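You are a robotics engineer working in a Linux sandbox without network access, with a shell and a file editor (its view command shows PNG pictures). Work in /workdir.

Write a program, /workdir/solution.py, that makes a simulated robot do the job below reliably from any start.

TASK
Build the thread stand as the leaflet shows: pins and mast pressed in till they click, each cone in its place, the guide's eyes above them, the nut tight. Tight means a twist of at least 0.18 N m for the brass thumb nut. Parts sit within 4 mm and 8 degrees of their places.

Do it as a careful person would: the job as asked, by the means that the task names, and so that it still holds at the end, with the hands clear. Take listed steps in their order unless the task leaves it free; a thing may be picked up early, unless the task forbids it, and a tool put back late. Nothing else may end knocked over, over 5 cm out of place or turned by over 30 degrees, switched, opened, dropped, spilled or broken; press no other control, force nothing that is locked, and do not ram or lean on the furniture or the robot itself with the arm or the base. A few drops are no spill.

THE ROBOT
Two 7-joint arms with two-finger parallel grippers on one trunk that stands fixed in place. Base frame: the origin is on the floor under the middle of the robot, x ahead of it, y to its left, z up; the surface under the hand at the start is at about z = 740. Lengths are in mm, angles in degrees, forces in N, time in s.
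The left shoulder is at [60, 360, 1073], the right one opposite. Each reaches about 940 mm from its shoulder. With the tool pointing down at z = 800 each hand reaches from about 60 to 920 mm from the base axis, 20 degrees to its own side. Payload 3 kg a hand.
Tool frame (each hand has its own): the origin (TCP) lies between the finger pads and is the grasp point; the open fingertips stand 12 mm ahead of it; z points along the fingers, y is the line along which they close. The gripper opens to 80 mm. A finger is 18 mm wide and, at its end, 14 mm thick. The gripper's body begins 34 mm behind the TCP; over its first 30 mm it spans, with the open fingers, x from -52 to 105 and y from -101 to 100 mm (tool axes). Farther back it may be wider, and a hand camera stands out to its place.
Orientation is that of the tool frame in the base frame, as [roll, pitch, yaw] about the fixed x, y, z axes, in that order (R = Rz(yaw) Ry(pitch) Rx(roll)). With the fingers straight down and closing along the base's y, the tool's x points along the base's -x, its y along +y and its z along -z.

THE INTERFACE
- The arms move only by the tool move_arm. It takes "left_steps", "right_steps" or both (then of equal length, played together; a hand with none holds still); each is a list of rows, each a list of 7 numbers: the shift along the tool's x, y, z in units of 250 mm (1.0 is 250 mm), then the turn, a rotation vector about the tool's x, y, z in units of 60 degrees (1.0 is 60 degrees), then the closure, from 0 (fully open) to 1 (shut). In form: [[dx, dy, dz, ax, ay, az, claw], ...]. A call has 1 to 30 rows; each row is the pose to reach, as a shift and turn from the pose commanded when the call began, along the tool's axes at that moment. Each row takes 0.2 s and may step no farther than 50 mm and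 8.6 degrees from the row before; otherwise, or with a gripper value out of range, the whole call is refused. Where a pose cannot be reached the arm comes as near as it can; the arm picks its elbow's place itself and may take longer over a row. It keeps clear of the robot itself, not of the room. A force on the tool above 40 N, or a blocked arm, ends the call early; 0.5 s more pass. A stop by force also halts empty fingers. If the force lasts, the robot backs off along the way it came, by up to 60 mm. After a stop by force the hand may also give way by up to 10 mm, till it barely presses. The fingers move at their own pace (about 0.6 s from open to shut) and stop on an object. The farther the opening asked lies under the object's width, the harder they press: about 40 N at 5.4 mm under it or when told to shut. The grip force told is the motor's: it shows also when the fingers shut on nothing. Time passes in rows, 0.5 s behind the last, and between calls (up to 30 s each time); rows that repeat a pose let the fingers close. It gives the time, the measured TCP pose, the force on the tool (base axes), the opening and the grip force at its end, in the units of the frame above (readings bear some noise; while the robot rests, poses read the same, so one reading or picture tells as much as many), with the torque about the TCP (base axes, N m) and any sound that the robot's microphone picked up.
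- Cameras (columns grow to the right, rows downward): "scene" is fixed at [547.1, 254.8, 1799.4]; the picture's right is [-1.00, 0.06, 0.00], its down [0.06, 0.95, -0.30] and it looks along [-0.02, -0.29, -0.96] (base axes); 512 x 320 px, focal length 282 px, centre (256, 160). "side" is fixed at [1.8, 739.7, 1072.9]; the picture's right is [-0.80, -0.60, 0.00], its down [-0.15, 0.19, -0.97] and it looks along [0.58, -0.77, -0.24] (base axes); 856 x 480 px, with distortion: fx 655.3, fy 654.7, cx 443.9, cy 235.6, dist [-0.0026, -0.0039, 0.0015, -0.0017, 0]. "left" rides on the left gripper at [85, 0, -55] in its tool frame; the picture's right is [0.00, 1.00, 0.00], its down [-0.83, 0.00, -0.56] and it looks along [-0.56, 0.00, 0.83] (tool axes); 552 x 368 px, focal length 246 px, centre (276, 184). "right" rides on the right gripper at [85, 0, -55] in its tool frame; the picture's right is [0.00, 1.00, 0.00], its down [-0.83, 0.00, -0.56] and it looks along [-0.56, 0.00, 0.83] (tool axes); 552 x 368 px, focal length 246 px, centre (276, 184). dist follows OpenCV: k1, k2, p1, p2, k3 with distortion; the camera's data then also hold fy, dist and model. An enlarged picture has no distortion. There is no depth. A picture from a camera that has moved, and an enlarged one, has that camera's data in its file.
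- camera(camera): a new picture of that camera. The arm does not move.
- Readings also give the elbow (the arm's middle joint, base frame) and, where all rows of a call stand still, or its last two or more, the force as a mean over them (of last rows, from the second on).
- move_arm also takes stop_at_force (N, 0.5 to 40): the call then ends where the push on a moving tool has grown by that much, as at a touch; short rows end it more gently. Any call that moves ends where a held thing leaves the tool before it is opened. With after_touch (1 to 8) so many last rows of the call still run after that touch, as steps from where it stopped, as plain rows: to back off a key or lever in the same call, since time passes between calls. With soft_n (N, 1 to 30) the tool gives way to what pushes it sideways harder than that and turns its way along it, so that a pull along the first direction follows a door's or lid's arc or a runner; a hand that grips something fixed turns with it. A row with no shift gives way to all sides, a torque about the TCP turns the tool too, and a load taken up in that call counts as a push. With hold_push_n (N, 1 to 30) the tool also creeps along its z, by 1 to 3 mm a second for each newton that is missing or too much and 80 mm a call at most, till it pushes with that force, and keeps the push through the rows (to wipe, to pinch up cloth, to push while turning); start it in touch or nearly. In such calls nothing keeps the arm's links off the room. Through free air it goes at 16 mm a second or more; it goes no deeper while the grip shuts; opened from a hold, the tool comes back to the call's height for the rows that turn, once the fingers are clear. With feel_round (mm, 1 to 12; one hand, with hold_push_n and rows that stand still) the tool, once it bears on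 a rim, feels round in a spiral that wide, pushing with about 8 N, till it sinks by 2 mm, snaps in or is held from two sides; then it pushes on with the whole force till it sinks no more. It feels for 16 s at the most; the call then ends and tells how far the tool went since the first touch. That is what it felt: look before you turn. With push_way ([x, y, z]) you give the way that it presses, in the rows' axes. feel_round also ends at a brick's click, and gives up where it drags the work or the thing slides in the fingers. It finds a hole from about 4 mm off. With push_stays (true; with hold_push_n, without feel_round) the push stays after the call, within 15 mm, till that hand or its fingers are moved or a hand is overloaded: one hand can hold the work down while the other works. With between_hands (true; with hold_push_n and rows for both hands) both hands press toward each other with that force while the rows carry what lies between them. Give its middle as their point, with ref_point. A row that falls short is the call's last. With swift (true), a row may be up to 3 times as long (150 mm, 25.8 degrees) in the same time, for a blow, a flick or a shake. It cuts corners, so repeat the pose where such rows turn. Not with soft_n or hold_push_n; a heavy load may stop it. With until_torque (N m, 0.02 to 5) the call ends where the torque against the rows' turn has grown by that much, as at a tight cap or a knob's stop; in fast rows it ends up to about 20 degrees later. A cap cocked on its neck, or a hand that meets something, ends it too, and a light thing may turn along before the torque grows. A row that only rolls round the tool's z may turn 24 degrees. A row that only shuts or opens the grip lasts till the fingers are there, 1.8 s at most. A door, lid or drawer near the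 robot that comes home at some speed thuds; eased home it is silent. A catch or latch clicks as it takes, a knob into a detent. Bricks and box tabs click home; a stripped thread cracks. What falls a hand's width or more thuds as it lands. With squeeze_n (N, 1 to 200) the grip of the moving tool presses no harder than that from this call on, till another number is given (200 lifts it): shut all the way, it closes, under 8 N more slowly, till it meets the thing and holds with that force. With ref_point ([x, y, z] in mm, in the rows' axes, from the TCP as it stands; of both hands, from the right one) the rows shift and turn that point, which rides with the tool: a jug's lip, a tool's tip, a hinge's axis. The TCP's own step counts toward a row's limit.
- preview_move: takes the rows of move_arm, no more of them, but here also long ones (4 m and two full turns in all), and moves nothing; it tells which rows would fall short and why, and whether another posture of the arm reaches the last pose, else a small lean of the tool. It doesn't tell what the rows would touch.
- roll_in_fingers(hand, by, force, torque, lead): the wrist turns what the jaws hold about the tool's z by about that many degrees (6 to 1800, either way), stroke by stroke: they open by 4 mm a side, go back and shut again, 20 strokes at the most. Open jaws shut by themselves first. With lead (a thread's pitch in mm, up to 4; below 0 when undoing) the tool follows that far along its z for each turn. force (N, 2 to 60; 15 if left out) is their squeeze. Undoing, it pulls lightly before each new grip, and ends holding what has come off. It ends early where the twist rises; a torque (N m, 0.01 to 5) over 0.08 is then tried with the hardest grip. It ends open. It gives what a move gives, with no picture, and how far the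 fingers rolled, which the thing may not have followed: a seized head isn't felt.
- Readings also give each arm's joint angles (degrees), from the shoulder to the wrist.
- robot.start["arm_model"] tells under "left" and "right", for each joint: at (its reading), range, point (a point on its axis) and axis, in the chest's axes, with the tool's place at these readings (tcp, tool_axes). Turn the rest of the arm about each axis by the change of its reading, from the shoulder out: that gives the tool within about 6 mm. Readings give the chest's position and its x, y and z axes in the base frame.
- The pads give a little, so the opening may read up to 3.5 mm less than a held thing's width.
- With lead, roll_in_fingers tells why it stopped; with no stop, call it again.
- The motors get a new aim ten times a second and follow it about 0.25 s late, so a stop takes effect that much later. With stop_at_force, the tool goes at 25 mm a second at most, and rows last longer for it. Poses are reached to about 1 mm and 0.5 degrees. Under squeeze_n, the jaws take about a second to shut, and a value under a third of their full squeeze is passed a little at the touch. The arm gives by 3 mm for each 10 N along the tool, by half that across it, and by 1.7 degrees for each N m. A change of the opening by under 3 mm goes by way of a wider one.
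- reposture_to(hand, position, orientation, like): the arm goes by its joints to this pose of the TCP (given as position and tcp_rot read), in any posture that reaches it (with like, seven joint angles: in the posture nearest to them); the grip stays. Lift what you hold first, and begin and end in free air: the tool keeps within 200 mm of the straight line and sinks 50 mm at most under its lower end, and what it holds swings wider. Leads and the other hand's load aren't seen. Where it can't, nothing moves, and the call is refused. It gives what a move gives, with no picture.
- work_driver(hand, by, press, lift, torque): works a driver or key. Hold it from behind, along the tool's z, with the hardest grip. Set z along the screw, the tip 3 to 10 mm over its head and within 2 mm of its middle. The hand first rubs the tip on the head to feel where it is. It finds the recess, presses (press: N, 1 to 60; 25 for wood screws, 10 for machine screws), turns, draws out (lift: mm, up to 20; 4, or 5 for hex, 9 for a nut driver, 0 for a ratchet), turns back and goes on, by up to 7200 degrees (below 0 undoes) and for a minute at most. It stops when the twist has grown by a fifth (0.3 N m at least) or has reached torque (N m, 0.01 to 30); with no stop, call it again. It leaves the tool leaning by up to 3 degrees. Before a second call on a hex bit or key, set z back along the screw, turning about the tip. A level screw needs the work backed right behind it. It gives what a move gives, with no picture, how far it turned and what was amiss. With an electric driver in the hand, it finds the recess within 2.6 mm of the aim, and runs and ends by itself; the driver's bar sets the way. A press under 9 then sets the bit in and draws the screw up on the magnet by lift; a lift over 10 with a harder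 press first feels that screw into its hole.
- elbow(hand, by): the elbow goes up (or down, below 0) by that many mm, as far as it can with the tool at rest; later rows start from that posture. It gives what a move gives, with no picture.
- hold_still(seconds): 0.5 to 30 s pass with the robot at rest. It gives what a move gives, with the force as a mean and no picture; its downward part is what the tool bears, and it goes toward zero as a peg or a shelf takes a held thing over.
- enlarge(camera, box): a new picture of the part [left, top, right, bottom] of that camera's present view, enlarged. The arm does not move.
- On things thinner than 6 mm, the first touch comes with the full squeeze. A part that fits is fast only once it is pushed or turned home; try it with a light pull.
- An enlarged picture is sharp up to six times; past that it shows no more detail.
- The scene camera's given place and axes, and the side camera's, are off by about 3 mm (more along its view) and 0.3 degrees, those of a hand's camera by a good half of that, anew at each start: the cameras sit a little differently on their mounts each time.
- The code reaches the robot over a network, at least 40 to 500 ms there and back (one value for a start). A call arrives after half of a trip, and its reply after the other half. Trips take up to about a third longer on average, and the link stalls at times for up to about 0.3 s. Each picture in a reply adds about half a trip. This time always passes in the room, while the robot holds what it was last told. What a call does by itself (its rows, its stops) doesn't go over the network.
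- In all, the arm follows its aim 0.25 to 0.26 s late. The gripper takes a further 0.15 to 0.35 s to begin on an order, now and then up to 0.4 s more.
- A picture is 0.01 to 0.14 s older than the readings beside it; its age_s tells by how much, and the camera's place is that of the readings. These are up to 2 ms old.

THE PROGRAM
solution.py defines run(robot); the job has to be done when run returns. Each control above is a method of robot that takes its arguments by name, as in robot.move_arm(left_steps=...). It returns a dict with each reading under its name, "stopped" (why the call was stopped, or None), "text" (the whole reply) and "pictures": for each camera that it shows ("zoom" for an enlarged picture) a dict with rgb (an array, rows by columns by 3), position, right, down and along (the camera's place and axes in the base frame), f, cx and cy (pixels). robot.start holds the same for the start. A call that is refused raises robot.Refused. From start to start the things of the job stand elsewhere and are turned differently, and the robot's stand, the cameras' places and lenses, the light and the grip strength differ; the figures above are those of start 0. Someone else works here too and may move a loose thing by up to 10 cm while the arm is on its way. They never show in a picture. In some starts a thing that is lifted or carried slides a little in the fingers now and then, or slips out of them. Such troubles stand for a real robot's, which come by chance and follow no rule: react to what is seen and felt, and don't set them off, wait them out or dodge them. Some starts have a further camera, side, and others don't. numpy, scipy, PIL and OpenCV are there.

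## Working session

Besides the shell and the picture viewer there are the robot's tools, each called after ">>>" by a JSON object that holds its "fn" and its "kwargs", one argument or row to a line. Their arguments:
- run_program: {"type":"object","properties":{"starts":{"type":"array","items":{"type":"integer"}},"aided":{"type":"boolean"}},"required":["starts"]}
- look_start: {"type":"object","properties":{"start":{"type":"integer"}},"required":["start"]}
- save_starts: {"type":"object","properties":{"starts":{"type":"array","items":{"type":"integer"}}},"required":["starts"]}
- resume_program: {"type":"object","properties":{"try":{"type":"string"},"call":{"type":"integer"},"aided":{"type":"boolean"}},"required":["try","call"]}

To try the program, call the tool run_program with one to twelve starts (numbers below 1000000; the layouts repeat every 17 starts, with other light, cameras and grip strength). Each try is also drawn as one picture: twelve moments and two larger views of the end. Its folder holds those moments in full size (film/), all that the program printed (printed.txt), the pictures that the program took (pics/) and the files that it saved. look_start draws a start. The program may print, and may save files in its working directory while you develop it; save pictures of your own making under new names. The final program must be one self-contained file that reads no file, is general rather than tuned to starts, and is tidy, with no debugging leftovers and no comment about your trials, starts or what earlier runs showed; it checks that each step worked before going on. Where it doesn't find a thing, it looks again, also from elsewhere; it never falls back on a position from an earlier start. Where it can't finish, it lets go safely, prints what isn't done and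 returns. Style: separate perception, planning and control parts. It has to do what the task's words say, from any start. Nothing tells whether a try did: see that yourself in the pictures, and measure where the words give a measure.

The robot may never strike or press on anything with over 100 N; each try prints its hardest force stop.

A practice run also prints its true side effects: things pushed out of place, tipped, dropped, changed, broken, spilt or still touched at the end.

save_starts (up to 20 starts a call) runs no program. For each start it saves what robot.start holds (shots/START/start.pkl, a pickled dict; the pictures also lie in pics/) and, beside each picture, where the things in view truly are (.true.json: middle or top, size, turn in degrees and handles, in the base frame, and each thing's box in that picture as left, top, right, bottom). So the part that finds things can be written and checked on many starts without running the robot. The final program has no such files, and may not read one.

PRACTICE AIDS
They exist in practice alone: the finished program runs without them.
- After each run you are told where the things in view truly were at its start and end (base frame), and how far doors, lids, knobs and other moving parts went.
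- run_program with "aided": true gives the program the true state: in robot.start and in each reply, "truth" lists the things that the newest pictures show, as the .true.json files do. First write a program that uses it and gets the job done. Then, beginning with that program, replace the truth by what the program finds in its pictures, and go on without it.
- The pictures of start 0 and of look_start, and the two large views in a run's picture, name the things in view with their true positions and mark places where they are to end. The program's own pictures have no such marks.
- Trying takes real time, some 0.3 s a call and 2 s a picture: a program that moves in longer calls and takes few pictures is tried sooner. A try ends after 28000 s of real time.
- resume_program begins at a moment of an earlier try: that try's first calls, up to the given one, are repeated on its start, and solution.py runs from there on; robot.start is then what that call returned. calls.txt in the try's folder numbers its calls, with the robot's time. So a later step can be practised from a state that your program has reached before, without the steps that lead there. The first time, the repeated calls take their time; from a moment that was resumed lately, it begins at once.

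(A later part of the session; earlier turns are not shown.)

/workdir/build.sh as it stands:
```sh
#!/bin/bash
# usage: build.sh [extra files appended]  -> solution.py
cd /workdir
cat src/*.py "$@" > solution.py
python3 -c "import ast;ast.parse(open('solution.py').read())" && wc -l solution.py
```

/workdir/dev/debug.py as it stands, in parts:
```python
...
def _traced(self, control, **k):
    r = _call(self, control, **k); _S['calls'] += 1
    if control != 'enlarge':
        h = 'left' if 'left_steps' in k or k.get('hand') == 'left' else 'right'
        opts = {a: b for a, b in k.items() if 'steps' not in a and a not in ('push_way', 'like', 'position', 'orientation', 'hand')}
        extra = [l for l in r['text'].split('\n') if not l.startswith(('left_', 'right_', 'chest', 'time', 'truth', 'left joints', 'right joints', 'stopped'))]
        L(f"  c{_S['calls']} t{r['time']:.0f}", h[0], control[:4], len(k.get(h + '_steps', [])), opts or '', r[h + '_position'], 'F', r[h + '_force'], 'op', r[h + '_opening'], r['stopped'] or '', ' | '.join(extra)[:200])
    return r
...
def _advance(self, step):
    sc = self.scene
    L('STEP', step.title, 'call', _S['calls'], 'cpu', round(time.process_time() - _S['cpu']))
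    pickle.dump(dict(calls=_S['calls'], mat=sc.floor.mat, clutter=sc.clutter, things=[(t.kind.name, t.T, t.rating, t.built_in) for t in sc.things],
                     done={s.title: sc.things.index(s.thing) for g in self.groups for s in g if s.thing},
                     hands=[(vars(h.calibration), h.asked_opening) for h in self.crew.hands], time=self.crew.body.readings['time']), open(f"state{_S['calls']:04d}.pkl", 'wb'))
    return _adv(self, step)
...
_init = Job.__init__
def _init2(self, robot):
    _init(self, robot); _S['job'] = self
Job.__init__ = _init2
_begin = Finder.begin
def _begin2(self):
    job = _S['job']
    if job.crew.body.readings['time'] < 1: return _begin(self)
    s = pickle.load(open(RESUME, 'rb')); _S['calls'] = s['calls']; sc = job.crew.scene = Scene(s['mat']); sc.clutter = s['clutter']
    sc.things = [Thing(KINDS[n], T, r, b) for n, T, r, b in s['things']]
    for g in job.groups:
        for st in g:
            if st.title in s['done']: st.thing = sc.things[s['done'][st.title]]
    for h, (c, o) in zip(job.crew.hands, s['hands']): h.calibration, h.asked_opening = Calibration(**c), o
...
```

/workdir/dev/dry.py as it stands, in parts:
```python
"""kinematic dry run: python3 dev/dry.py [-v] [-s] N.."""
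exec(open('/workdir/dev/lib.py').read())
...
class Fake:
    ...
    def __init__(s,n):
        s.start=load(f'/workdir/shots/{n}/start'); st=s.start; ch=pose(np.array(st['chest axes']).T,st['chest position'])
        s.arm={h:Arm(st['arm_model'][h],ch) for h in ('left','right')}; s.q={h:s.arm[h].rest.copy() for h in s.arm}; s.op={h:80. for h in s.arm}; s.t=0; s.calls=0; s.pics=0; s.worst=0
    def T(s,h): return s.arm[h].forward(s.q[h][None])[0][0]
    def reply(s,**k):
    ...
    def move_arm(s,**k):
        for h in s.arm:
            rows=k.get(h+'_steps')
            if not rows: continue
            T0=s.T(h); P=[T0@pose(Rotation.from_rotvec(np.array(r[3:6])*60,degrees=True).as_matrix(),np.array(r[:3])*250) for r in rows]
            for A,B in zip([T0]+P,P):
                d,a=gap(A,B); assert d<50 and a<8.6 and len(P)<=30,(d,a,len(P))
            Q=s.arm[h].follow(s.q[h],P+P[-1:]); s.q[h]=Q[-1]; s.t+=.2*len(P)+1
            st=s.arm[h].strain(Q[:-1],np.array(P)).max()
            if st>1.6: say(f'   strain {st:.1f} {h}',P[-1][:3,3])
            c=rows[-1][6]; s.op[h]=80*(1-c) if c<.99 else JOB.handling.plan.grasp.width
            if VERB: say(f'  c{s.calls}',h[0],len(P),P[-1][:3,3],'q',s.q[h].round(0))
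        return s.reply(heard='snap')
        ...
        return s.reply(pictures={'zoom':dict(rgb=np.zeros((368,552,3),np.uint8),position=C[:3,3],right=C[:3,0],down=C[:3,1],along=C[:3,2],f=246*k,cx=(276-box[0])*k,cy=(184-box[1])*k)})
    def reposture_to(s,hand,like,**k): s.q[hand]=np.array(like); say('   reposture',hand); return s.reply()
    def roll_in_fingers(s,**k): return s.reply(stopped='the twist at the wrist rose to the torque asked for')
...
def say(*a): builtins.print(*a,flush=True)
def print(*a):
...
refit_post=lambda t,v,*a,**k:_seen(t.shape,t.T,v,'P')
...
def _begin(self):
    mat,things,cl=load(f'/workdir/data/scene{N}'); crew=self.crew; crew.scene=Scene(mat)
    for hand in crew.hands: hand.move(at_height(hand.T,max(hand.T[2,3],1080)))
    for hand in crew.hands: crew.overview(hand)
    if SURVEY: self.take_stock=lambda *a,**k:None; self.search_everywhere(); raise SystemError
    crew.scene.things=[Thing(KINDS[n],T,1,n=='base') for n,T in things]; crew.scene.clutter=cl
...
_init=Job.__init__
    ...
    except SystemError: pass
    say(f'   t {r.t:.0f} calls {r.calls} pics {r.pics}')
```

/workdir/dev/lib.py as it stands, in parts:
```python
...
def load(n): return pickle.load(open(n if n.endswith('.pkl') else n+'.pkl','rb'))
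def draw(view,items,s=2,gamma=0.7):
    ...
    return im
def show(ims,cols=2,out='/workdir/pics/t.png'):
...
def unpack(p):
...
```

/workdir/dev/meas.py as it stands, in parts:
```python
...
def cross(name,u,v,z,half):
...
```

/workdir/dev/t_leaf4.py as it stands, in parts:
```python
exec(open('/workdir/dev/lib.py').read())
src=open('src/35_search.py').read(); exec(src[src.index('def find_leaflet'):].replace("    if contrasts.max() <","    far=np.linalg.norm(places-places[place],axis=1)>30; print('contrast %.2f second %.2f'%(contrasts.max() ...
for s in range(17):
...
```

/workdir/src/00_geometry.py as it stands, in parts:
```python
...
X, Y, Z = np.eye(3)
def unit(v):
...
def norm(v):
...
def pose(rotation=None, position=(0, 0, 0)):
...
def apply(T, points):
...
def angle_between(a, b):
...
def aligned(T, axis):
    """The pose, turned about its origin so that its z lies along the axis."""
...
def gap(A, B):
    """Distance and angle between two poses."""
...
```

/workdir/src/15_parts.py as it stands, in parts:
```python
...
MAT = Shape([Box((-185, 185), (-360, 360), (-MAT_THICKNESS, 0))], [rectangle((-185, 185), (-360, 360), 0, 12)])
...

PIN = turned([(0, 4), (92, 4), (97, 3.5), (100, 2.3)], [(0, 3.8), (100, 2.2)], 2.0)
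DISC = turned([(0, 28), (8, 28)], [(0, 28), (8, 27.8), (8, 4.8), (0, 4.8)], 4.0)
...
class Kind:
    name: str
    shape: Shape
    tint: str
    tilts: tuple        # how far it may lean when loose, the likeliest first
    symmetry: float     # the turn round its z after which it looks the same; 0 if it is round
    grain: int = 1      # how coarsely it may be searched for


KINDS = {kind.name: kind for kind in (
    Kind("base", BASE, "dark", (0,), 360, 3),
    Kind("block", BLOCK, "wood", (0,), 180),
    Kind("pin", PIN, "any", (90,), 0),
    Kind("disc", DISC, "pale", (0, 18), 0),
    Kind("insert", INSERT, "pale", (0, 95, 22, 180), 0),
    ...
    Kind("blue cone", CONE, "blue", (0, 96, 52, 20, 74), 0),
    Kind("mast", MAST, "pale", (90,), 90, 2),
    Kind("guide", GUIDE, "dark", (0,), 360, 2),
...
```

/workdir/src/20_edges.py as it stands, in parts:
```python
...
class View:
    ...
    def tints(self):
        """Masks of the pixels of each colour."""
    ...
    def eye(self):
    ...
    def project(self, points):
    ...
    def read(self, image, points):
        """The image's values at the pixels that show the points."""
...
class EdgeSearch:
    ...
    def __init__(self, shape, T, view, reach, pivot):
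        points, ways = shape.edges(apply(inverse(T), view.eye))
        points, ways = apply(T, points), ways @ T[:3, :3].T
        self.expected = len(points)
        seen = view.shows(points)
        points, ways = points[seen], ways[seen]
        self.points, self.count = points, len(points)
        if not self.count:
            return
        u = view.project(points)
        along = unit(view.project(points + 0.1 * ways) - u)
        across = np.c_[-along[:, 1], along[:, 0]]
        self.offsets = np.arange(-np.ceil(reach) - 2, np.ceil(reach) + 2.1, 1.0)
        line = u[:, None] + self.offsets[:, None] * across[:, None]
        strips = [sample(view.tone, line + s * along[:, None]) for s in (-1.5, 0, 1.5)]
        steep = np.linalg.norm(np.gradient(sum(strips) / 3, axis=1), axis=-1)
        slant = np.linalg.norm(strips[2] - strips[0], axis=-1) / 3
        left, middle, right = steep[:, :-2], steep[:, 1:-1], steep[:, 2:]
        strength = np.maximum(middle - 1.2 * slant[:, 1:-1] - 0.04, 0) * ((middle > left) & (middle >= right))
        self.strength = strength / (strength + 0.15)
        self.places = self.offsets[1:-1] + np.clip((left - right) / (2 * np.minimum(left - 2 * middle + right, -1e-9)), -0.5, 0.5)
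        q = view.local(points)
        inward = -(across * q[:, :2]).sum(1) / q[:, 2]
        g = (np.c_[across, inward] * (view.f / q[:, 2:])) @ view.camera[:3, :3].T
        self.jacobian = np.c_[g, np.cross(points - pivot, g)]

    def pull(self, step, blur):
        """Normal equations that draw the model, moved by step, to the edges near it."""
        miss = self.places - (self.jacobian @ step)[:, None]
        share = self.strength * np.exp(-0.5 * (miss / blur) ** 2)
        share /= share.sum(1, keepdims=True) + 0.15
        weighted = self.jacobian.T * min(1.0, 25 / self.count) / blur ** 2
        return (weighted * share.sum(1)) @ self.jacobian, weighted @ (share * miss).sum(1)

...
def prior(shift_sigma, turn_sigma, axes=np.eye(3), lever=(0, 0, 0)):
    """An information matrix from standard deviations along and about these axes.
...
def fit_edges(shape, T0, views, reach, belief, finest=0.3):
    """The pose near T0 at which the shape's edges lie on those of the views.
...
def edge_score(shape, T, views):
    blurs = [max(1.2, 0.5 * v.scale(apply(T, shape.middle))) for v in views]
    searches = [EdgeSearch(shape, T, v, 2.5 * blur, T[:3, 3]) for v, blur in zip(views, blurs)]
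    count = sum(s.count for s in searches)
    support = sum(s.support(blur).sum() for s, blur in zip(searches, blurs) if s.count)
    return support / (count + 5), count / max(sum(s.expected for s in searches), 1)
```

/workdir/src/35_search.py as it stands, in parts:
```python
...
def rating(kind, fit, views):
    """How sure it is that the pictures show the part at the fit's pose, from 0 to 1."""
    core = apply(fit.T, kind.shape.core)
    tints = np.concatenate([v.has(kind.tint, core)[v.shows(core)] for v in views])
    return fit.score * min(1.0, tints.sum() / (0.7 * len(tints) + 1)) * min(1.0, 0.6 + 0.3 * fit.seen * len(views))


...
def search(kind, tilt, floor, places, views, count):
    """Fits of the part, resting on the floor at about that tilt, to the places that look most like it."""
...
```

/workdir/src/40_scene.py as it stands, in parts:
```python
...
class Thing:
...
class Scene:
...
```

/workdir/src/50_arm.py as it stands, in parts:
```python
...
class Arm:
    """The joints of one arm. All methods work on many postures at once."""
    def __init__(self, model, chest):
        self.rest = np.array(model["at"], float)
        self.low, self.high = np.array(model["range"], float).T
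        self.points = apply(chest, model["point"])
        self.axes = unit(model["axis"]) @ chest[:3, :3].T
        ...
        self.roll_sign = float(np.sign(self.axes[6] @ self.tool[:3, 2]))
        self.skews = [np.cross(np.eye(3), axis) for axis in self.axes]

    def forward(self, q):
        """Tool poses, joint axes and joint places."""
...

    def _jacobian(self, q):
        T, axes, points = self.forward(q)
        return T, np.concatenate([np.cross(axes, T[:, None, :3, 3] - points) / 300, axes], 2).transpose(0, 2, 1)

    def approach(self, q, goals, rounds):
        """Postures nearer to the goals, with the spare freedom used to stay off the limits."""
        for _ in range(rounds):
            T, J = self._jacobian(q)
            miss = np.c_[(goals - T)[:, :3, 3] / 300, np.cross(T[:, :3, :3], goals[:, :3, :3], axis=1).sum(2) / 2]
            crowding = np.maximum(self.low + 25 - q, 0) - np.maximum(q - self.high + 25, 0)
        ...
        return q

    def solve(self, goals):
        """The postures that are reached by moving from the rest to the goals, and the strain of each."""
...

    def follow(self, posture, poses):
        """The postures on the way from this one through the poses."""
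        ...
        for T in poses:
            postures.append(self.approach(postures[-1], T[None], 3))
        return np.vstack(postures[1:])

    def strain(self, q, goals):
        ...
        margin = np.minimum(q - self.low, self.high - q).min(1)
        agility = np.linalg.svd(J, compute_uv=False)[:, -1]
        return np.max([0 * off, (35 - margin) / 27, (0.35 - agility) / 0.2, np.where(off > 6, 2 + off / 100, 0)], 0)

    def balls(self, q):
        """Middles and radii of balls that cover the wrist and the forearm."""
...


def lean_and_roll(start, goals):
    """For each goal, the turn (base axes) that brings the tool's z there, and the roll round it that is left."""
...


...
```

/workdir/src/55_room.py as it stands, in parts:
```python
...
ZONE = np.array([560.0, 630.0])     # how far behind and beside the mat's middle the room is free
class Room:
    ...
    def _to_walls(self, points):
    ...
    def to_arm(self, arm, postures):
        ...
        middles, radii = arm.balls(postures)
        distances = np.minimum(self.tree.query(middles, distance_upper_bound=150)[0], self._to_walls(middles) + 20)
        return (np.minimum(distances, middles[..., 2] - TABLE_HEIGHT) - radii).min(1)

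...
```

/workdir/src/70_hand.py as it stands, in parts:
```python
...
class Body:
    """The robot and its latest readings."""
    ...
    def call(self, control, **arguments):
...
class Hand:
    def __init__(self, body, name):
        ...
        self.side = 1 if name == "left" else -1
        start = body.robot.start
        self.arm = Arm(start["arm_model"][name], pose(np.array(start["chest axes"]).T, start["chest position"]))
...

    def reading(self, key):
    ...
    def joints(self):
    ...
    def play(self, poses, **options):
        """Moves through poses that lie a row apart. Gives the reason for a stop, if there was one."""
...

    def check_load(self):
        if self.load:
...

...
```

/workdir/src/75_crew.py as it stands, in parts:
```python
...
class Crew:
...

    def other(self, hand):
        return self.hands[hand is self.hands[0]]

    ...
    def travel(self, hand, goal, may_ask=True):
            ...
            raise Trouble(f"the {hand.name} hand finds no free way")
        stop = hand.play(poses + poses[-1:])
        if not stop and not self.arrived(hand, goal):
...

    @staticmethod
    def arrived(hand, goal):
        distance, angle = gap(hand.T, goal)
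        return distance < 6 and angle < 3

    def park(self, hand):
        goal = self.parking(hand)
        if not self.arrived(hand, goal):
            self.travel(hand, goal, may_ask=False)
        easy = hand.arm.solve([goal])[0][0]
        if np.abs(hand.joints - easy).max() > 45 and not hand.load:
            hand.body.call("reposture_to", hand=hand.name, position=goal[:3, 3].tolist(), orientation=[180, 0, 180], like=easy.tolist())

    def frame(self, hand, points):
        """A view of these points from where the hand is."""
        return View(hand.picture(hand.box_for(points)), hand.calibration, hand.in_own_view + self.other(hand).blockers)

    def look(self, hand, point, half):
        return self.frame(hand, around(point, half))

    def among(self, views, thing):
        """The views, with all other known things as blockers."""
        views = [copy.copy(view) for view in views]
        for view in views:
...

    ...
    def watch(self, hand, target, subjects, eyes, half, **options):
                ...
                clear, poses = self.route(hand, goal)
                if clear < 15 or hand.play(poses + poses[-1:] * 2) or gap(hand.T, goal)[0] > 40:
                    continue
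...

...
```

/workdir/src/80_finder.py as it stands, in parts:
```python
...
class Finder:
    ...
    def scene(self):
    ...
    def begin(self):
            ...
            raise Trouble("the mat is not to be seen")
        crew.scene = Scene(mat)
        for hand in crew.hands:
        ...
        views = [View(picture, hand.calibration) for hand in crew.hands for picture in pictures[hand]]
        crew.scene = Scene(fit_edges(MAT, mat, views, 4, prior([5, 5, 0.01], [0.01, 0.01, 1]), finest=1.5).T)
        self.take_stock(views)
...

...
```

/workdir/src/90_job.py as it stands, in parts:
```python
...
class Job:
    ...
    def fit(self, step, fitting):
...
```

```bash
cd /workdir; export OMP_NUM_THREADS=1 OPENBLAS_NUM_THREADS=1; cat > dev/t_elbow.py <<'E'
exec(open('/workdir/dev/lib.py').read())
st=load('shots/0/start'); arm=Arm(st['arm_model']['left'],pose(np.array(st['chest axes']).T,st['chest position']))
D=load('runs/018_start0/moves')
def swivel(q):
    P=arm.forward(np.array([q]))[2][0]; s,e,w=P[0],P[3],P[5]; n=unit(w-s); up=unit(Z-n*(Z@n)); v=e-s
    return np.degrees(np.arctan2(v@np.cross(up,n),v@up))
def follow(q,poses,wishf):
    q=q[None].copy()
    for G in poses:
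        for k in range(3):
            T,J=arm._jacobian(q); goals=G[None]
            miss=np.c_[(goals-T)[:,:3,3]/300,np.cross(T[:,:3,:3],goals[:,:3,:3],axis=1).sum(2)/2]
            wish=np.radians(wishf(q))[...,None]
            gain=np.linalg.solve(J@J.transpose(0,2,1)+1e-4*np.eye(6),miss[...,None]-J@wish)
            q=np.clip(q+np.degrees(wish+J.transpose(0,2,1)@gain)[...,0],arm.low,arm.high)
    return q[0]
if __name__=='__main__':
  for a,b in zip(D,D[1:]):
    if b['kind']=='move': print(len(b['poses']),'real %.0f (%+.0f)'%(swivel(b['q']),swivel(b['q'])-swivel(a['q'])),'mine %+.0f'%(swivel(arm.follow(a['q'],b['poses'])[-1])-swivel(a['q'])),'none %+.0f'%(swivel(follow(a['q'],b['poses'],lambda q:0*q))-swivel(a['q'])),end=' | ')
    else: print('\n',b['kind'],'%.0f -> %.0f'%(swivel(a['q']),swivel(b['q'])),b['q'].round(),'easy %.0f'%swivel(arm.solve([b['T']])[0][0]),[l for l in b['text'].split('\n') if not l.startswith(('left_','right_','chest','time','truth','left joints','right joints'))])
E
python3 dev/t_elbow.py
```

```text
4 real -0 (+1) mine +1 none +1 | 4 real 2 (+2) mine +1 none +2 | 4 real 0 (-2) mine -3 none -1 | 4 real -1 (-2) mine -2 none -2 | 4 real -3 (-2) mine -1 none -1 | 4 real -4 (-1) mine -0 none -1 | 4 real -4 (-1) mine +1 none -1 | 3 real -4 (-0) mine +1 none -0 | 4 real 0 (+4) mine +4 none +4 | 4 real 2 (+2) mine +1 none +2 | 4 real 2 (+1) mine +0 none +1 | 4 real 3 (+1) mine -0 none +1 | 4 real 4 (+1) mine -0 none +1 | 4 real 6 (+1) mine -1 none +2 | 4 real 8 (+2) mine -1 none +2 | 4 real 11 (+3) mine -1 none +3 | 4 real 14 (+4) mine -2 none +4 | 4 real 18 (+4) mine -4 none +4 | 1 real 19 (+1) mine -2 none +1 | 
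 rest 19 -> 19 [ 26.  40.  30.  72. -34. 104. -54.] easy 8 []
4 real 14 (-6) mine -12 none -5 | 4 real 7 (-7) mine -10 none -7 | 4 real 1 (-6) mine -6 none -6 | 4 real -3 (-4) mine -3 none -4 | 1 real -3 (-0) mine +0 none -0 | 4 real -4 (-1) mine +1 none -1 | 4 real -6 (-2) mine +1 none -1 | 4 real -6 (-1) mine +2 none -1 | 4 real -6 (+0) mine +3 none +0 | 4 real -5 (+1) mine +3 none +1 | 1 real -5 (+0) mine +1 none +0 | 4 real -5 (+0) mine +1 none +0 | 4 real -1 (+3) mine +4 none +4 | 4 real 6 (+7) mine +5 none +7 | 4 real 16 (+10) mine +4 none +9 | 2 real 21 (+5) mine +0 none +5 | 4 real 17 (-4) mine -11 none -4 | 4 real 13 (-4) mine -9 none -4 | 4 real 10 (-4) mine -7 none -4 | 4 real 7 (-3) mine -4 none -3 | 4 real 4 (-3) mine -2 none -3 | 4 real 1 (-3) mine -1 none -3 | 4 real -2 (-3) mine +1 none -3 | 4 real -4 (-3) mine +3 none -3 | 4 real -7 (-2) mine +4 none -3 | 3 real -9 (-2) mine +5 none -2 | 
 rest -9 -> -9 [ 69.  37. -14.  76. -23. 101.  58.] easy 7 []
4 real -5 (+4) mine +10 none +4 | 4 real -3 (+2) mine +6 none +2 | 4 real -1 (+1) mine +3 none +1 | 4 real -1 (+1) mine +2 none +1 | 4 real 0 (+1) mine +1 none +1 | 4 real 1 (+1) mine -0 none +1 | 4 real 4 (+2) mine -1 none +2 | 4 real 7 (+3) mine -1 none +3 | 2 real 9 (+2) mine -2 none +2 | 
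 elbow 9 -> 9 [  47.  -18.  -27.  141.   -8.   64. -173.] easy 0 ['left hand out of reach, approached as far as the arm can: row 1']
4 real -4 (-13) mine -10 none -13 | 4 real -12 (-8) mine +2 none -8 | 4 real -12 (-1) mine +10 none +0 | 1 real -12 (+0) mine +3 none +0 | 11 real -4 (+9) mine +12 none +8 | 
 rest -4 -> -4 [  38.    7.  -28.  122.   42.   38. -187.] easy 1 []
20 real -27 (-23) mine +6 none -22 | 10 real 13 (+40) mine +28 none +40 | 10 real 1 (-12) mine -14 none -12 | 
 elbow 1 -> 1 [ 53.  -5.  -8. 144.  13.  26.  -6.] easy -1 ['left hand out of reach, approached as far as the arm can: row 1']
18 real -10 (-11) mine -0 none -10 | 
 rest -10 -> -10 [ 35.  25. -24.  95. -23.  74. -95.] easy 2 []
8 real -2 (+8) mine +11 none +8 | 19 real -1 (+1) mine +2 none +1 | 20 real -1 (-0) mine +6 none +1 | 
 elbow -1 -> -1 [  25.   31.   -2.   86.   -3.   68. -127.] easy 6 ['left hand out of reach, approached as far as the arm can: row 1']
14 real -0 (+1) mine +2 none +1 | 
 rest -0 -> -0 [ 42.   4.  -5. 126.  -7.  71. -26.] easy 1 []
20 real 1 (+1) mine +0 none +1 | 7 real 1 (-0) mine -1 none -0 | 20 real 0 (-0) mine -1 none -0 | 14 real 0 (-0) mine -1 none -0 | 
 elbow 0 -> 0 [  26.   -5.   -1.  148. -126.   22.   65.] easy -1 ['left hand out of reach, approached as far as the arm can: row 1']
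```

```bash
cd /workdir; cat > dev/x_elbow2.py <<'E'
import pickle
def run(robot):
    body=Body(robot); h=Hand(body,'right'); st=pickle.load(open('/workdir/shots/6/start.pkl','rb'))
    h.arm=Arm(st['arm_model']['right'],pose(np.array(st['chest axes']).T,st['chest position'])); h.asked_opening=28
    def tell(tag):
        r=body.readings; print(tag,round(r['time'],1),'q',h.joints.round(),'elbow',h.reading('elbow').round(),'tcp',h.reading('position'),[l[:90] for l in r['text'].split('\n') if not l.startswith(('left_','right_','chest','time','truth','left joints','right joints'))])
    tell('start'); print(h.arm.forward(h.joints[None])[2][0][[3,5]].round())
    body.call('elbow',hand='right',by=15); tell('elbow15')
    body.call('elbow',hand='right',by=100); tell('elbow100')
    T=h.T; q=h.arm.approach(h.joints[None],T[None],60)[0]; print(q.round())
    body.call('reposture_to',hand='right',position=list(h.reading('position')),orientation=list(h.reading('tcp_rot')),like=q.tolist()); tell('repost')
    body.call('reposture_to',hand='right',position=list(h.reading('position')),orientation=list(h.reading('tcp_rot')),like=(q+[-12,0,15,0,0,0,0]).tolist()); tell('repost')
E
sed -i 's/        start = body.robot.start$/        start = body.robot.start/' src/70_hand.py; ./build.sh dev/x_elbow2.py
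```

```text
2248 solution.py
```

>>> {"fn": "resume_program", "kwargs": {
  "try": "runs/017_start6",
  "call": 482,
  "aided": true
}}

```text
start 6: the program ran to its end; ended at 1003 s after 4 calls; force stops 0; side effects: none; picture: runs/019_start6/film.png
truly, at the start (base frame, mm): thread stand base middle [612.0, 77.0, 771.0], turned 106.0 degrees; grey cone disc middle [597.0, 489.0, 744.0], turned 127.0 degrees; white cone insert middle [523.0, -121.0, 768.0], turned -45.0 degrees; red thread cone middle [335.0, -237.0, 800.0], turned 176.0 degrees; grey cone disc middle [727.0, 357.0, 744.0], turned 0.0 degrees; white cone insert middle [527.0, -332.0, 759.0], turned -75.0 degrees; yellow thread cone middle [638.0, -110.0, 800.0], turned -90.0 degrees; grey cone disc middle [762.0, 464.0, 744.0], turned 75.0 degrees; white cone insert middle [440.0, -136.0, 768.0], turned -74.0 degrees; blue thread cone middle [662.0, -212.0, 800.0], turned -54.0 degrees; thread guide middle [412.0, 35.0, 754.0], turned -90.0 degrees; steel spool pin middle [648.0, 410.0, 804.0], turned -90.0 degrees; steel spool pin middle [648.0, 370.0, 804.0], turned -90.0 degrees; steel spool pin middle [648.0, 330.0, 804.0], turned -90.0 degrees; square mast middle [378.0, 294.0, 769.0], turned 125.0 degrees; brass thumb nut middle [332.0, -61.0, 756.0], turned 111.0 degrees
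truly, at the end (base frame, mm): thread stand base middle [612.0, 77.0, 771.0], turned 107.0 degrees; grey cone disc middle [632.0, 84.0, 783.0], turned -155.0 degrees; white cone insert middle [656.0, 8.0, 806.0], turned -10.0 degrees; red thread cone middle [655.0, 7.0, 838.0], turned 72.0 degrees; grey cone disc middle [655.0, 7.0, 783.0], turned -118.0 degrees; white cone insert middle [609.0, 160.0, 806.0], turned 107.0 degrees; yellow thread cone middle [632.0, 84.0, 838.0], turned -58.0 degrees; grey cone disc middle [610.0, 160.0, 783.0], turned -103.0 degrees; white cone insert middle [633.0, 84.0, 806.0], turned -162.0 degrees; blue thread cone middle [609.0, 161.0, 838.0], turned -52.0 degrees; thread guide middle [413.0, 35.0, 754.0], turned -90.0 degrees; steel spool pin middle [609.0, 161.0, 818.0], turned -149.0 degrees; steel spool pin middle [633.0, 84.0, 817.0], turned 167.0 degrees; steel spool pin middle [656.0, 8.0, 817.0], turned -179.0 degrees; square mast middle [571.0, 65.0, 908.0], turned 107.0 degrees; brass thumb nut middle [332.0, -61.0, 756.0], turned 111.0 degrees
start 998.2 q [ 46. -28. -20. 156. -11.  51. -50.] elbow [  26. -434. 1390.] tcp [ 389.4 -190.4 1003.7] ['the right forearm leant on something, up to 16 N', 'stops so far: 1', 'stopped in row 17 (right hand): the arm was blocked; the commanded pose is now the measure']
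[[  26. -436. 1389.]
 [ 318. -243. 1211.]]
elbow15 999.2 q [ 44. -27. -17. 156. -10.  51. -51.] elbow [  23. -429. 1391.] tcp [ 389.5 -190.5 1003.7] ['the right forearm leant on something, up to 8 N', 'stops so far: 1']
elbow100 1000.2 q [ 44. -27. -17. 156. -10.  51. -51.] elbow [  23. -429. 1391.] tcp [ 389.4 -190.4 1003.8] ['right hand out of reach, approached as far as the arm can: row 1', 'stops so far: 1']
[ 20. -26.   7. 156.   4.  50. -62.]
repost 1001.7 q [ 21. -26.   7. 156.   4.  50. -62.] elbow [  -8. -375. 1396.] tcp [ 389.6 -190.5 1003.5] ['stops so far: 1']
repost 1002.9 q [ 11. -27.  16. 156.  10.  51. -66.] elbow [ -17. -351. 1388.] tcp [ 389.9 -190.2 1003.9] ['stops so far: 1']
```

View /workdir/pics/t.png

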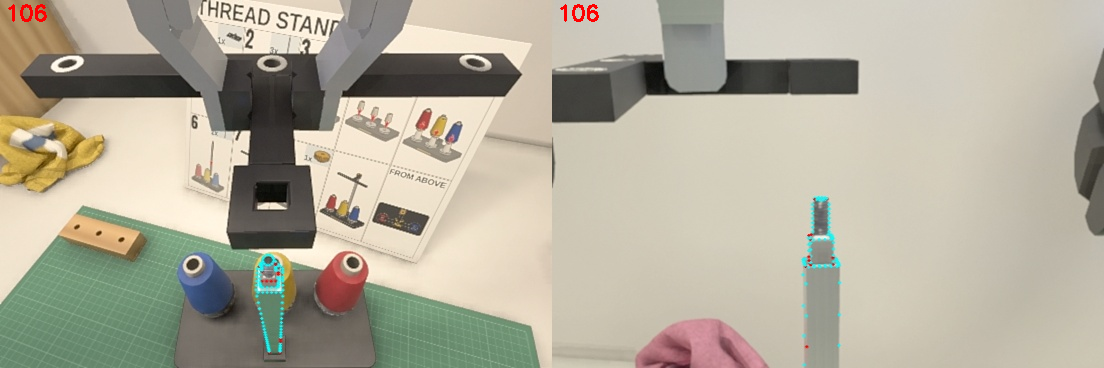

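```bash
cd /workdir; export OMP_NUM_THREADS=1 OPENBLAS_NUM_THREADS=1; python3 - <<'E'
p='src/50_arm.py'; s=open(p).read()
a=s.index('    def _jacobian('); b=s.index('    def solve(')
s=s[:a]+'''    @staticmethod
    def _jacobian(T, axes, points):
        return np.concatenate([np.cross(axes, T[:, None, :3, 3] - points) / 300, axes], 2).transpose(0, 2, 1)

    def _wish(self, q, axes, points):
        """A change of the joints toward the rest, off their limits, and of the elbow away from the wall."""
        crowding = np.maximum(self.low + 25 - q, 0) - np.maximum(q - self.high + 25, 0)
        inward = np.cross(axes, points[:, 3:4] - points)[..., 1] * (np.arange(7) < 3)
        too_far = np.maximum(self.elbow_limit - points[:, 3, 1:2], 0)
        return np.radians(0.25 * crowding + (self.rest - q) * [0.03, 0.03, 0.1, 0, 0.03, 0, 0]) + inward * too_far / 250 ** 2

    def approach(self, q, goals, rounds, steered=True):
        """Postures nearer to the goals. Unsteered, the joints turn as little as they can, as the robot's do."""
        for _ in range(rounds):
            T, axes, points = self.forward(q)
            J, wish = self._jacobian(T, axes, points), steered * self._wish(q, axes, points)[..., None]
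            miss = np.c_[(goals - T)[:, :3, 3] / 300, np.cross(T[:, :3, :3], goals[:, :3, :3], axis=1).sum(2) / 2]
            gain = np.linalg.solve(J @ J.transpose(0, 2, 1) + 1e-3 * np.eye(6), miss[..., None] - J @ wish)
            step = np.degrees(wish + J.transpose(0, 2, 1) @ gain)[..., 0]
            q = np.clip(q + step / np.maximum(np.abs(step).max(1, keepdims=True) / 25, 1), self.low, self.high)
        return q

'''+s[b:]
s=s.replace('''    def follow(self, posture, poses):''','''    def follow(self, posture, poses, steered=True):''').replace("T[None], 3))","T[None], 3, steered))")
s=s.replace('''        T, J = self._jacobian(q)
        off =''','''        T, axes, points = self.forward(q)
        off =''').replace("np.linalg.svd(J, compute_uv","np.linalg.svd(self._jacobian(T, axes, points), compute_uv")
a=s.index('    def balls('); b=s.index('def lean_and_roll')
s=s[:a]+'''    def elbows(self, q):
        return self.forward(q)[2][:, 3]

    def balls(self, q):
        """Middles and radii of balls that cover the wrist, the forearm, which bulges to one side, and the elbow."""
        _, axes, points = self.forward(q)
        back, aside, radii = np.array([(0, 0, 68), (0, 72, 64), (70, 76, 56), (140, 52, 60), (210, 12, 66), (285, 0, 68)], float).T
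        forearm = points[:, 5:6] + back[:, None] * axes[:, 4:5] + aside[:, None] * axes[:, 5:6]
        elbow = points[:, 3:4] + np.array([[-52], [52]]) * axes[:, 3:4]
        return np.concatenate([forearm, elbow], 1), np.r_[radii, 68, 68]


'''+s[b:]
s=s.replace('''        self.skews =''','''        self.elbow_limit = -np.inf      # the least y that the elbow should have
        self.skews =''')
open(p,'w').write(s)

p='src/55_room.py'; s=open(p).read()
s=s.replace("self._to_walls(middles) + 20)","self._to_walls(middles) + 10)")
open(p,'w').write(s)

p='src/70_hand.py'; s=open(p).read()
s=s.replace('''    def check_load(self):''','''    def cruise(self, poses):
        """Plays a way through free air, and sets the elbow right wherever it would stray."""
        postures, stop = self.arm.follow(self.joints, poses), None
        while poses and not stop:
            drift = self.arm.elbows(self.arm.follow(self.joints, poses, steered=False)) - self.arm.elbows(postures)
            astray = np.flatnonzero(np.linalg.norm(drift, axis=1) > np.where(drift[:, 1] < 0, 28, 45))
            count = astray[0] + 1 if len(astray) else len(poses)
            stop = self.play(poses[:count] + poses[count - 1:count])
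            if len(astray) and not stop:
                self.take_posture(postures[count - 1])
            poses, postures = poses[count:], postures[count:]
        return stop

    def take_posture(self, posture):
        self.body.call("reposture_to", hand=self.name, position=self.reading("position").tolist(),
                       orientation=self.reading("tcp_rot").tolist(), like=posture.tolist())
        self.check_load()

    def check_load(self):''')
open(p,'w').write(s)

p='src/75_crew.py'; s=open(p).read()
s=s.replace("stop = hand.play(poses + poses[-1:])","stop = hand.cruise(poses)").replace("hand.play(poses + poses[-1:] * 2)","hand.cruise(poses)")
s=s.replace('''        if np.abs(hand.joints - easy).max() > 45 and not hand.load:
            hand.body.call("reposture_to", hand=hand.name, position=goal[:3, 3].tolist(), orientation=[180, 0, 180], like=easy.tolist())
''','''        if np.abs(hand.joints - easy).max() > 45 and not hand.load:
            hand.take_posture(easy)
''')
s=s.replace('''    def other(self, hand):''','''    def set_scene(self, mat):
        self.scene = Scene(mat)
        for hand in self.hands:
            hand.arm.elbow_limit = mat[1, 3] - ZONE[1] + 200

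    def other(self, hand):''')
open(p,'w').write(s)
p='src/80_finder.py'; s=open(p).read()
s=s.replace("crew.scene = Scene(mat)","crew.set_scene(mat)").replace("crew.scene = Scene(fit_edges(MAT, mat, views, 4, prior([5, 5, 0.01], [0.01, 0.01, 1]), finest=1.5).T)","crew.set_scene(fit_edges(MAT, mat, views, 4, prior([5, 5, 0.01], [0.01, 0.01, 1]), finest=1.5).T)")
open(p,'w').write(s)

p='src/15_parts.py'; s=open(p).read()
s=s.replace("[(0, 3.8), (100, 2.2)], 2.0)","[(0, 3.8), (92, 4), (100, 2.2)], 1.5)")
s=s.replace('''    grain: int = 1      # how coarsely it may be searched for
''','''    grain: int = 1      # how coarsely it may be searched for
    shiny: bool = False
''').replace('''"pale", (90,), 90, 2),''','''"pale", (90,), 90, 2, shiny=True),''')
open(p,'w').write(s)
p='src/35_search.py'; s=open(p).read()
s=s.replace('''    return fit.score * min(1.0, tints.sum() / (0.7 * len(tints) + 1)) * min(''','''    tinted = kind.shiny or min(1.0, tints.sum() / (0.7 * len(tints) + 1))
    return fit.score * tinted * min(''')
open(p,'w').write(s)

p='dev/debug.py'; s=open(p).read()
s=s.replace("sc = job.crew.scene = Scene(s['mat']);","job.crew.set_scene(s['mat']); sc = job.scene;")
s=s.replace("r[h + '_opening'], r['stopped'] or '',","r[h + '_opening'], 'ey', round(r[h + '_elbow'][1]), r['stopped'] or '',").replace("'stopped'))]","'stopped', 'stops so far'))]")
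s=s.replace("    def _init2","    def _init2")
s=s.replace("""    _init(self, robot); _S['job'] = self""","""    _init(self, robot); _S['job'] = self
    if robot.start['time'] > 1:
        s = pickle.load(open(RESUME, 'rb'))
        for h, a in zip(self.crew.hands, s.get('arms', [])): h.arm.__dict__.update(a)""")
s=s.replace("time=self.crew.body.readings['time'])","time=self.crew.body.readings['time'], arms=[vars(h.arm) for h in self.crew.hands])")
open(p,'w').write(s)
p='dev/dry.py'; s=open(p).read()
s=s.replace("crew.scene=Scene(mat)","crew.set_scene(mat)").replace("follow(s.q[h],P+P[-1:]); s.q[h]=Q[-1];","follow(s.q[h],P+P[-1:],False); s.q[h]=Q[-1]; s.ey=min(s.ey,s.arm[h].balls(Q)[0][...,1].min()-68-JOB.scene.floor.mat[1,3]+650);")
s=s.replace("s.worst=0","s.worst=0; s.ey=999; s.rep=0")
s=s.replace("""s.q[hand]=np.array(like); say('   reposture',hand); return s.reply()""","""
        A=s.arm[hand]; T=s.T(hand); q=A.approach(np.array([like]),T[None],8,False)[0]; s.worst=max(s.worst,gap(A.forward((q+s.q[hand])[None]/2)[0][0],T)[0] if abs(T[2,3]-1120)>2 else 0); s.q[hand]=q; s.rep+=1; s.t+=1.5; return s.reply()""")
s=s.replace("pics {r.pics}'","pics {r.pics} repostures {r.rep} stray {r.worst:.1f} wall {r.ey:.0f}'")
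open(p,'w').write(s)
E
cat > dev/t_refit.py <<'E'
exec(open('/workdir/dev/lib.py').read())
import re
for run in sys.argv[1:]:
    log=open(f'runs/{run}/log.txt').read(); out=[]
    for f in sorted(glob.glob(f'runs/{run}/fits/*_post_pin.pkl')):
        if '_on_' in f: continue
        d=load(f); tag=os.path.basename(f)[:-4]; m=re.search(tag+r'.*ERR \[(.*)\] tilt (\d+)',log); err=np.array(m.group(1).split(),float)
        true=apply(d['T'],PIN.middle)-err; V=[unpack(p) for p in d['views']]
        if len(V)>2: continue
        T0=aligned(d['T0'],Z); fit=refit_post(Thing(KINDS['pin'],T0),V)
        out.append(f"{tag[1:4]} r{fit.rating:.2f} t{angle_between(d['T'][:3,2],Z):.1f}>{angle_between(fit.T[:3,2],Z):.1f}({m.group(2)}) tip{norm(apply(fit.T,[0,0,100])-apply(d['T'],[0,0,100])):.1f}")
    print(run,' | '.join(out))
E
python3 dev/t_refit.py 017_start0 017_start3 017_start6 > /tmp/o1.txt 2>&1 & python3 dev/dry.py -q 3 6; wait; cat /tmp/o1.txt
```

```text
== layout 3
 nut: None  0s cpu0
  PRINT the nut is not where it was; trying again
   t 724 calls 409 pics 116 repostures 16 stray 9.9 wall 22
== layout 6
 right insert: None  0s cpu2
  PRINT the insert is not where it was; trying again
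   t 451 calls 260 pics 77 repostures 8 stray 5.8 wall 37
017_start0 023 r0.48 t3.0>2.3(0) tip1.2 | 029 r0.40 t2.3>1.9(0) tip0.6 | 035 r0.42 t3.0>0.4(0) tip4.4 | 045 r0.55 t0.8>0.7(0) tip0.2 | 053 r0.52 t0.9>0.9(1) tip0.1 | 062 r0.50 t0.5>0.5(1) tip0.0 | 071 r0.52 t0.8>0.8(1) tip0.0 | 079 r0.50 t2.0>0.4(0) tip4.1 | 085 r0.44 t0.7>0.6(1) tip0.2 | 093 r0.47 t1.7>1.5(2) tip0.4 | 101 r0.47 t1.8>1.9(2) tip0.2 | 109 r0.59 t0.3>0.4(0) tip0.1 | 117 r0.51 t2.1>2.0(1) tip0.1 | 127 r0.47 t0.5>0.4(0) tip1.3 | 135 r0.50 t1.8>1.8(2) tip0.1
017_start3 023 r0.69 t1.8>1.8(2) tip0.3 | 031 r0.50 t3.3>1.2(2) tip5.5 | 042 r0.62 t0.5>0.4(1) tip0.1 | 050 r0.62 t3.1>3.1(3) tip0.1 | 058 r0.68 t1.6>1.6(2) tip0.1 | 068 r0.51 t2.1>2.1(2) tip0.0 | 076 r0.60 t1.7>1.6(2) tip0.1 | 084 r0.57 t2.4>2.3(2) tip0.2 | 092 r0.62 t1.2>1.2(1) tip0.2
017_start6 025 r0.67 t1.1>1.1(1) tip0.2 | 033 r0.63 t0.4>0.4(0) tip0.3 | 044 r0.54 t1.6>1.6(2) tip0.1 | 052 r0.57 t3.2>3.2(3) tip0.1 | 060 r0.56 t1.5>1.4(1) tip0.0 | 068 r0.59 t2.7>2.7(2) tip0.0 | 076 r0.53 t2.2>2.0(2) tip0.4 | 084 r0.53 t0.6>0.6(1) tip0.1 | 092 r0.59 t0.4>0.5(1) tip0.0
```

```bash
cd /workdir; export OMP_NUM_THREADS=1 OPENBLAS_NUM_THREADS=1; python3 - <<'E'
p='src/20_edges.py'; s=open(p).read()
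s=s.replace('''        along = unit(view.project(points + 0.1 * ways) - u)
''','''        along = unit(view.project(points + 0.1 * ways) - u)
        self.weights = np.linalg.norm(np.cross(ways, unit(points - view.eye)), axis=1)
''')
s=s.replace('''        self.points, self.count = points, len(points)
''','''        self.points, self.count, self.weights = points, len(points), np.zeros(0)
''')
s=s.replace("weighted = self.jacobian.T * min(1.0, 25 / self.count) / blur ** 2","weighted = self.jacobian.T * self.weights * min(1.0, 25 / self.weights.sum()) / blur ** 2")
s=s.replace('''    count = sum(s.count for s in searches)
    support = sum(s.support(blur).sum() for s, blur in zip(searches, blurs) if s.count)
    return support / (count + 5), count / max(sum(s.expected for s in searches), 1)''','''    support = sum(s.support(blur) @ s.weights for s, blur in zip(searches, blurs) if s.count)
    return support / (sum(s.weights.sum() for s in searches) + 4), sum(s.count for s in searches) / max(sum(s.expected for s in searches), 1)''')
open(p,'w').write(s)
E
python3 dev/t_refit.py 017_start0
cat > /tmp/v.py <<'E'
exec(open('/workdir/dev/lib.py').read())
ims=[]
for n in (23,29,35,79):
    d=load(glob.glob(f'runs/017_start0/fits/f{n:03d}*.pkl')[0]); V=[unpack(p) for p in d['views']]
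    fit=refit_post(Thing(KINDS['pin'],aligned(d['T0'],Z)),V)
    u=V[0].project(apply(fit.T,[0,0,70])).astype(int)*5
    for items in ([],[(PIN,fit.T)]): ims.append(draw(V[0],items,5)[max(u[1]-150,0):u[1]+150,u[0]-150:u[0]+150])
show(ims,4)
E
python3 /tmp/v.py
```

```text
017_start0 023 r0.50 t3.0>1.3(0) tip3.2 | 029 r0.51 t2.3>0.8(0) tip5.1 | 035 r0.51 t3.0>0.7(0) tip5.1 | 045 r0.54 t0.8>0.3(0) tip0.8 | 053 r0.53 t0.9>0.9(1) tip0.9 | 062 r0.56 t0.5>0.1(1) tip0.4 | 071 r0.55 t0.8>0.1(1) tip0.8 | 079 r0.49 t2.0>2.0(0) tip0.1 | 085 r0.43 t0.7>1.0(1) tip1.5 | 093 r0.48 t1.7>1.5(2) tip1.4 | 101 r0.50 t1.8>1.1(2) tip0.8 | 109 r0.60 t0.3>0.3(0) tip0.1 | 117 r0.51 t2.1>1.6(1) tip0.7 | 127 r0.46 t0.5>0.5(0) tip1.5 | 135 r0.52 t1.8>1.8(2) tip0.1
```

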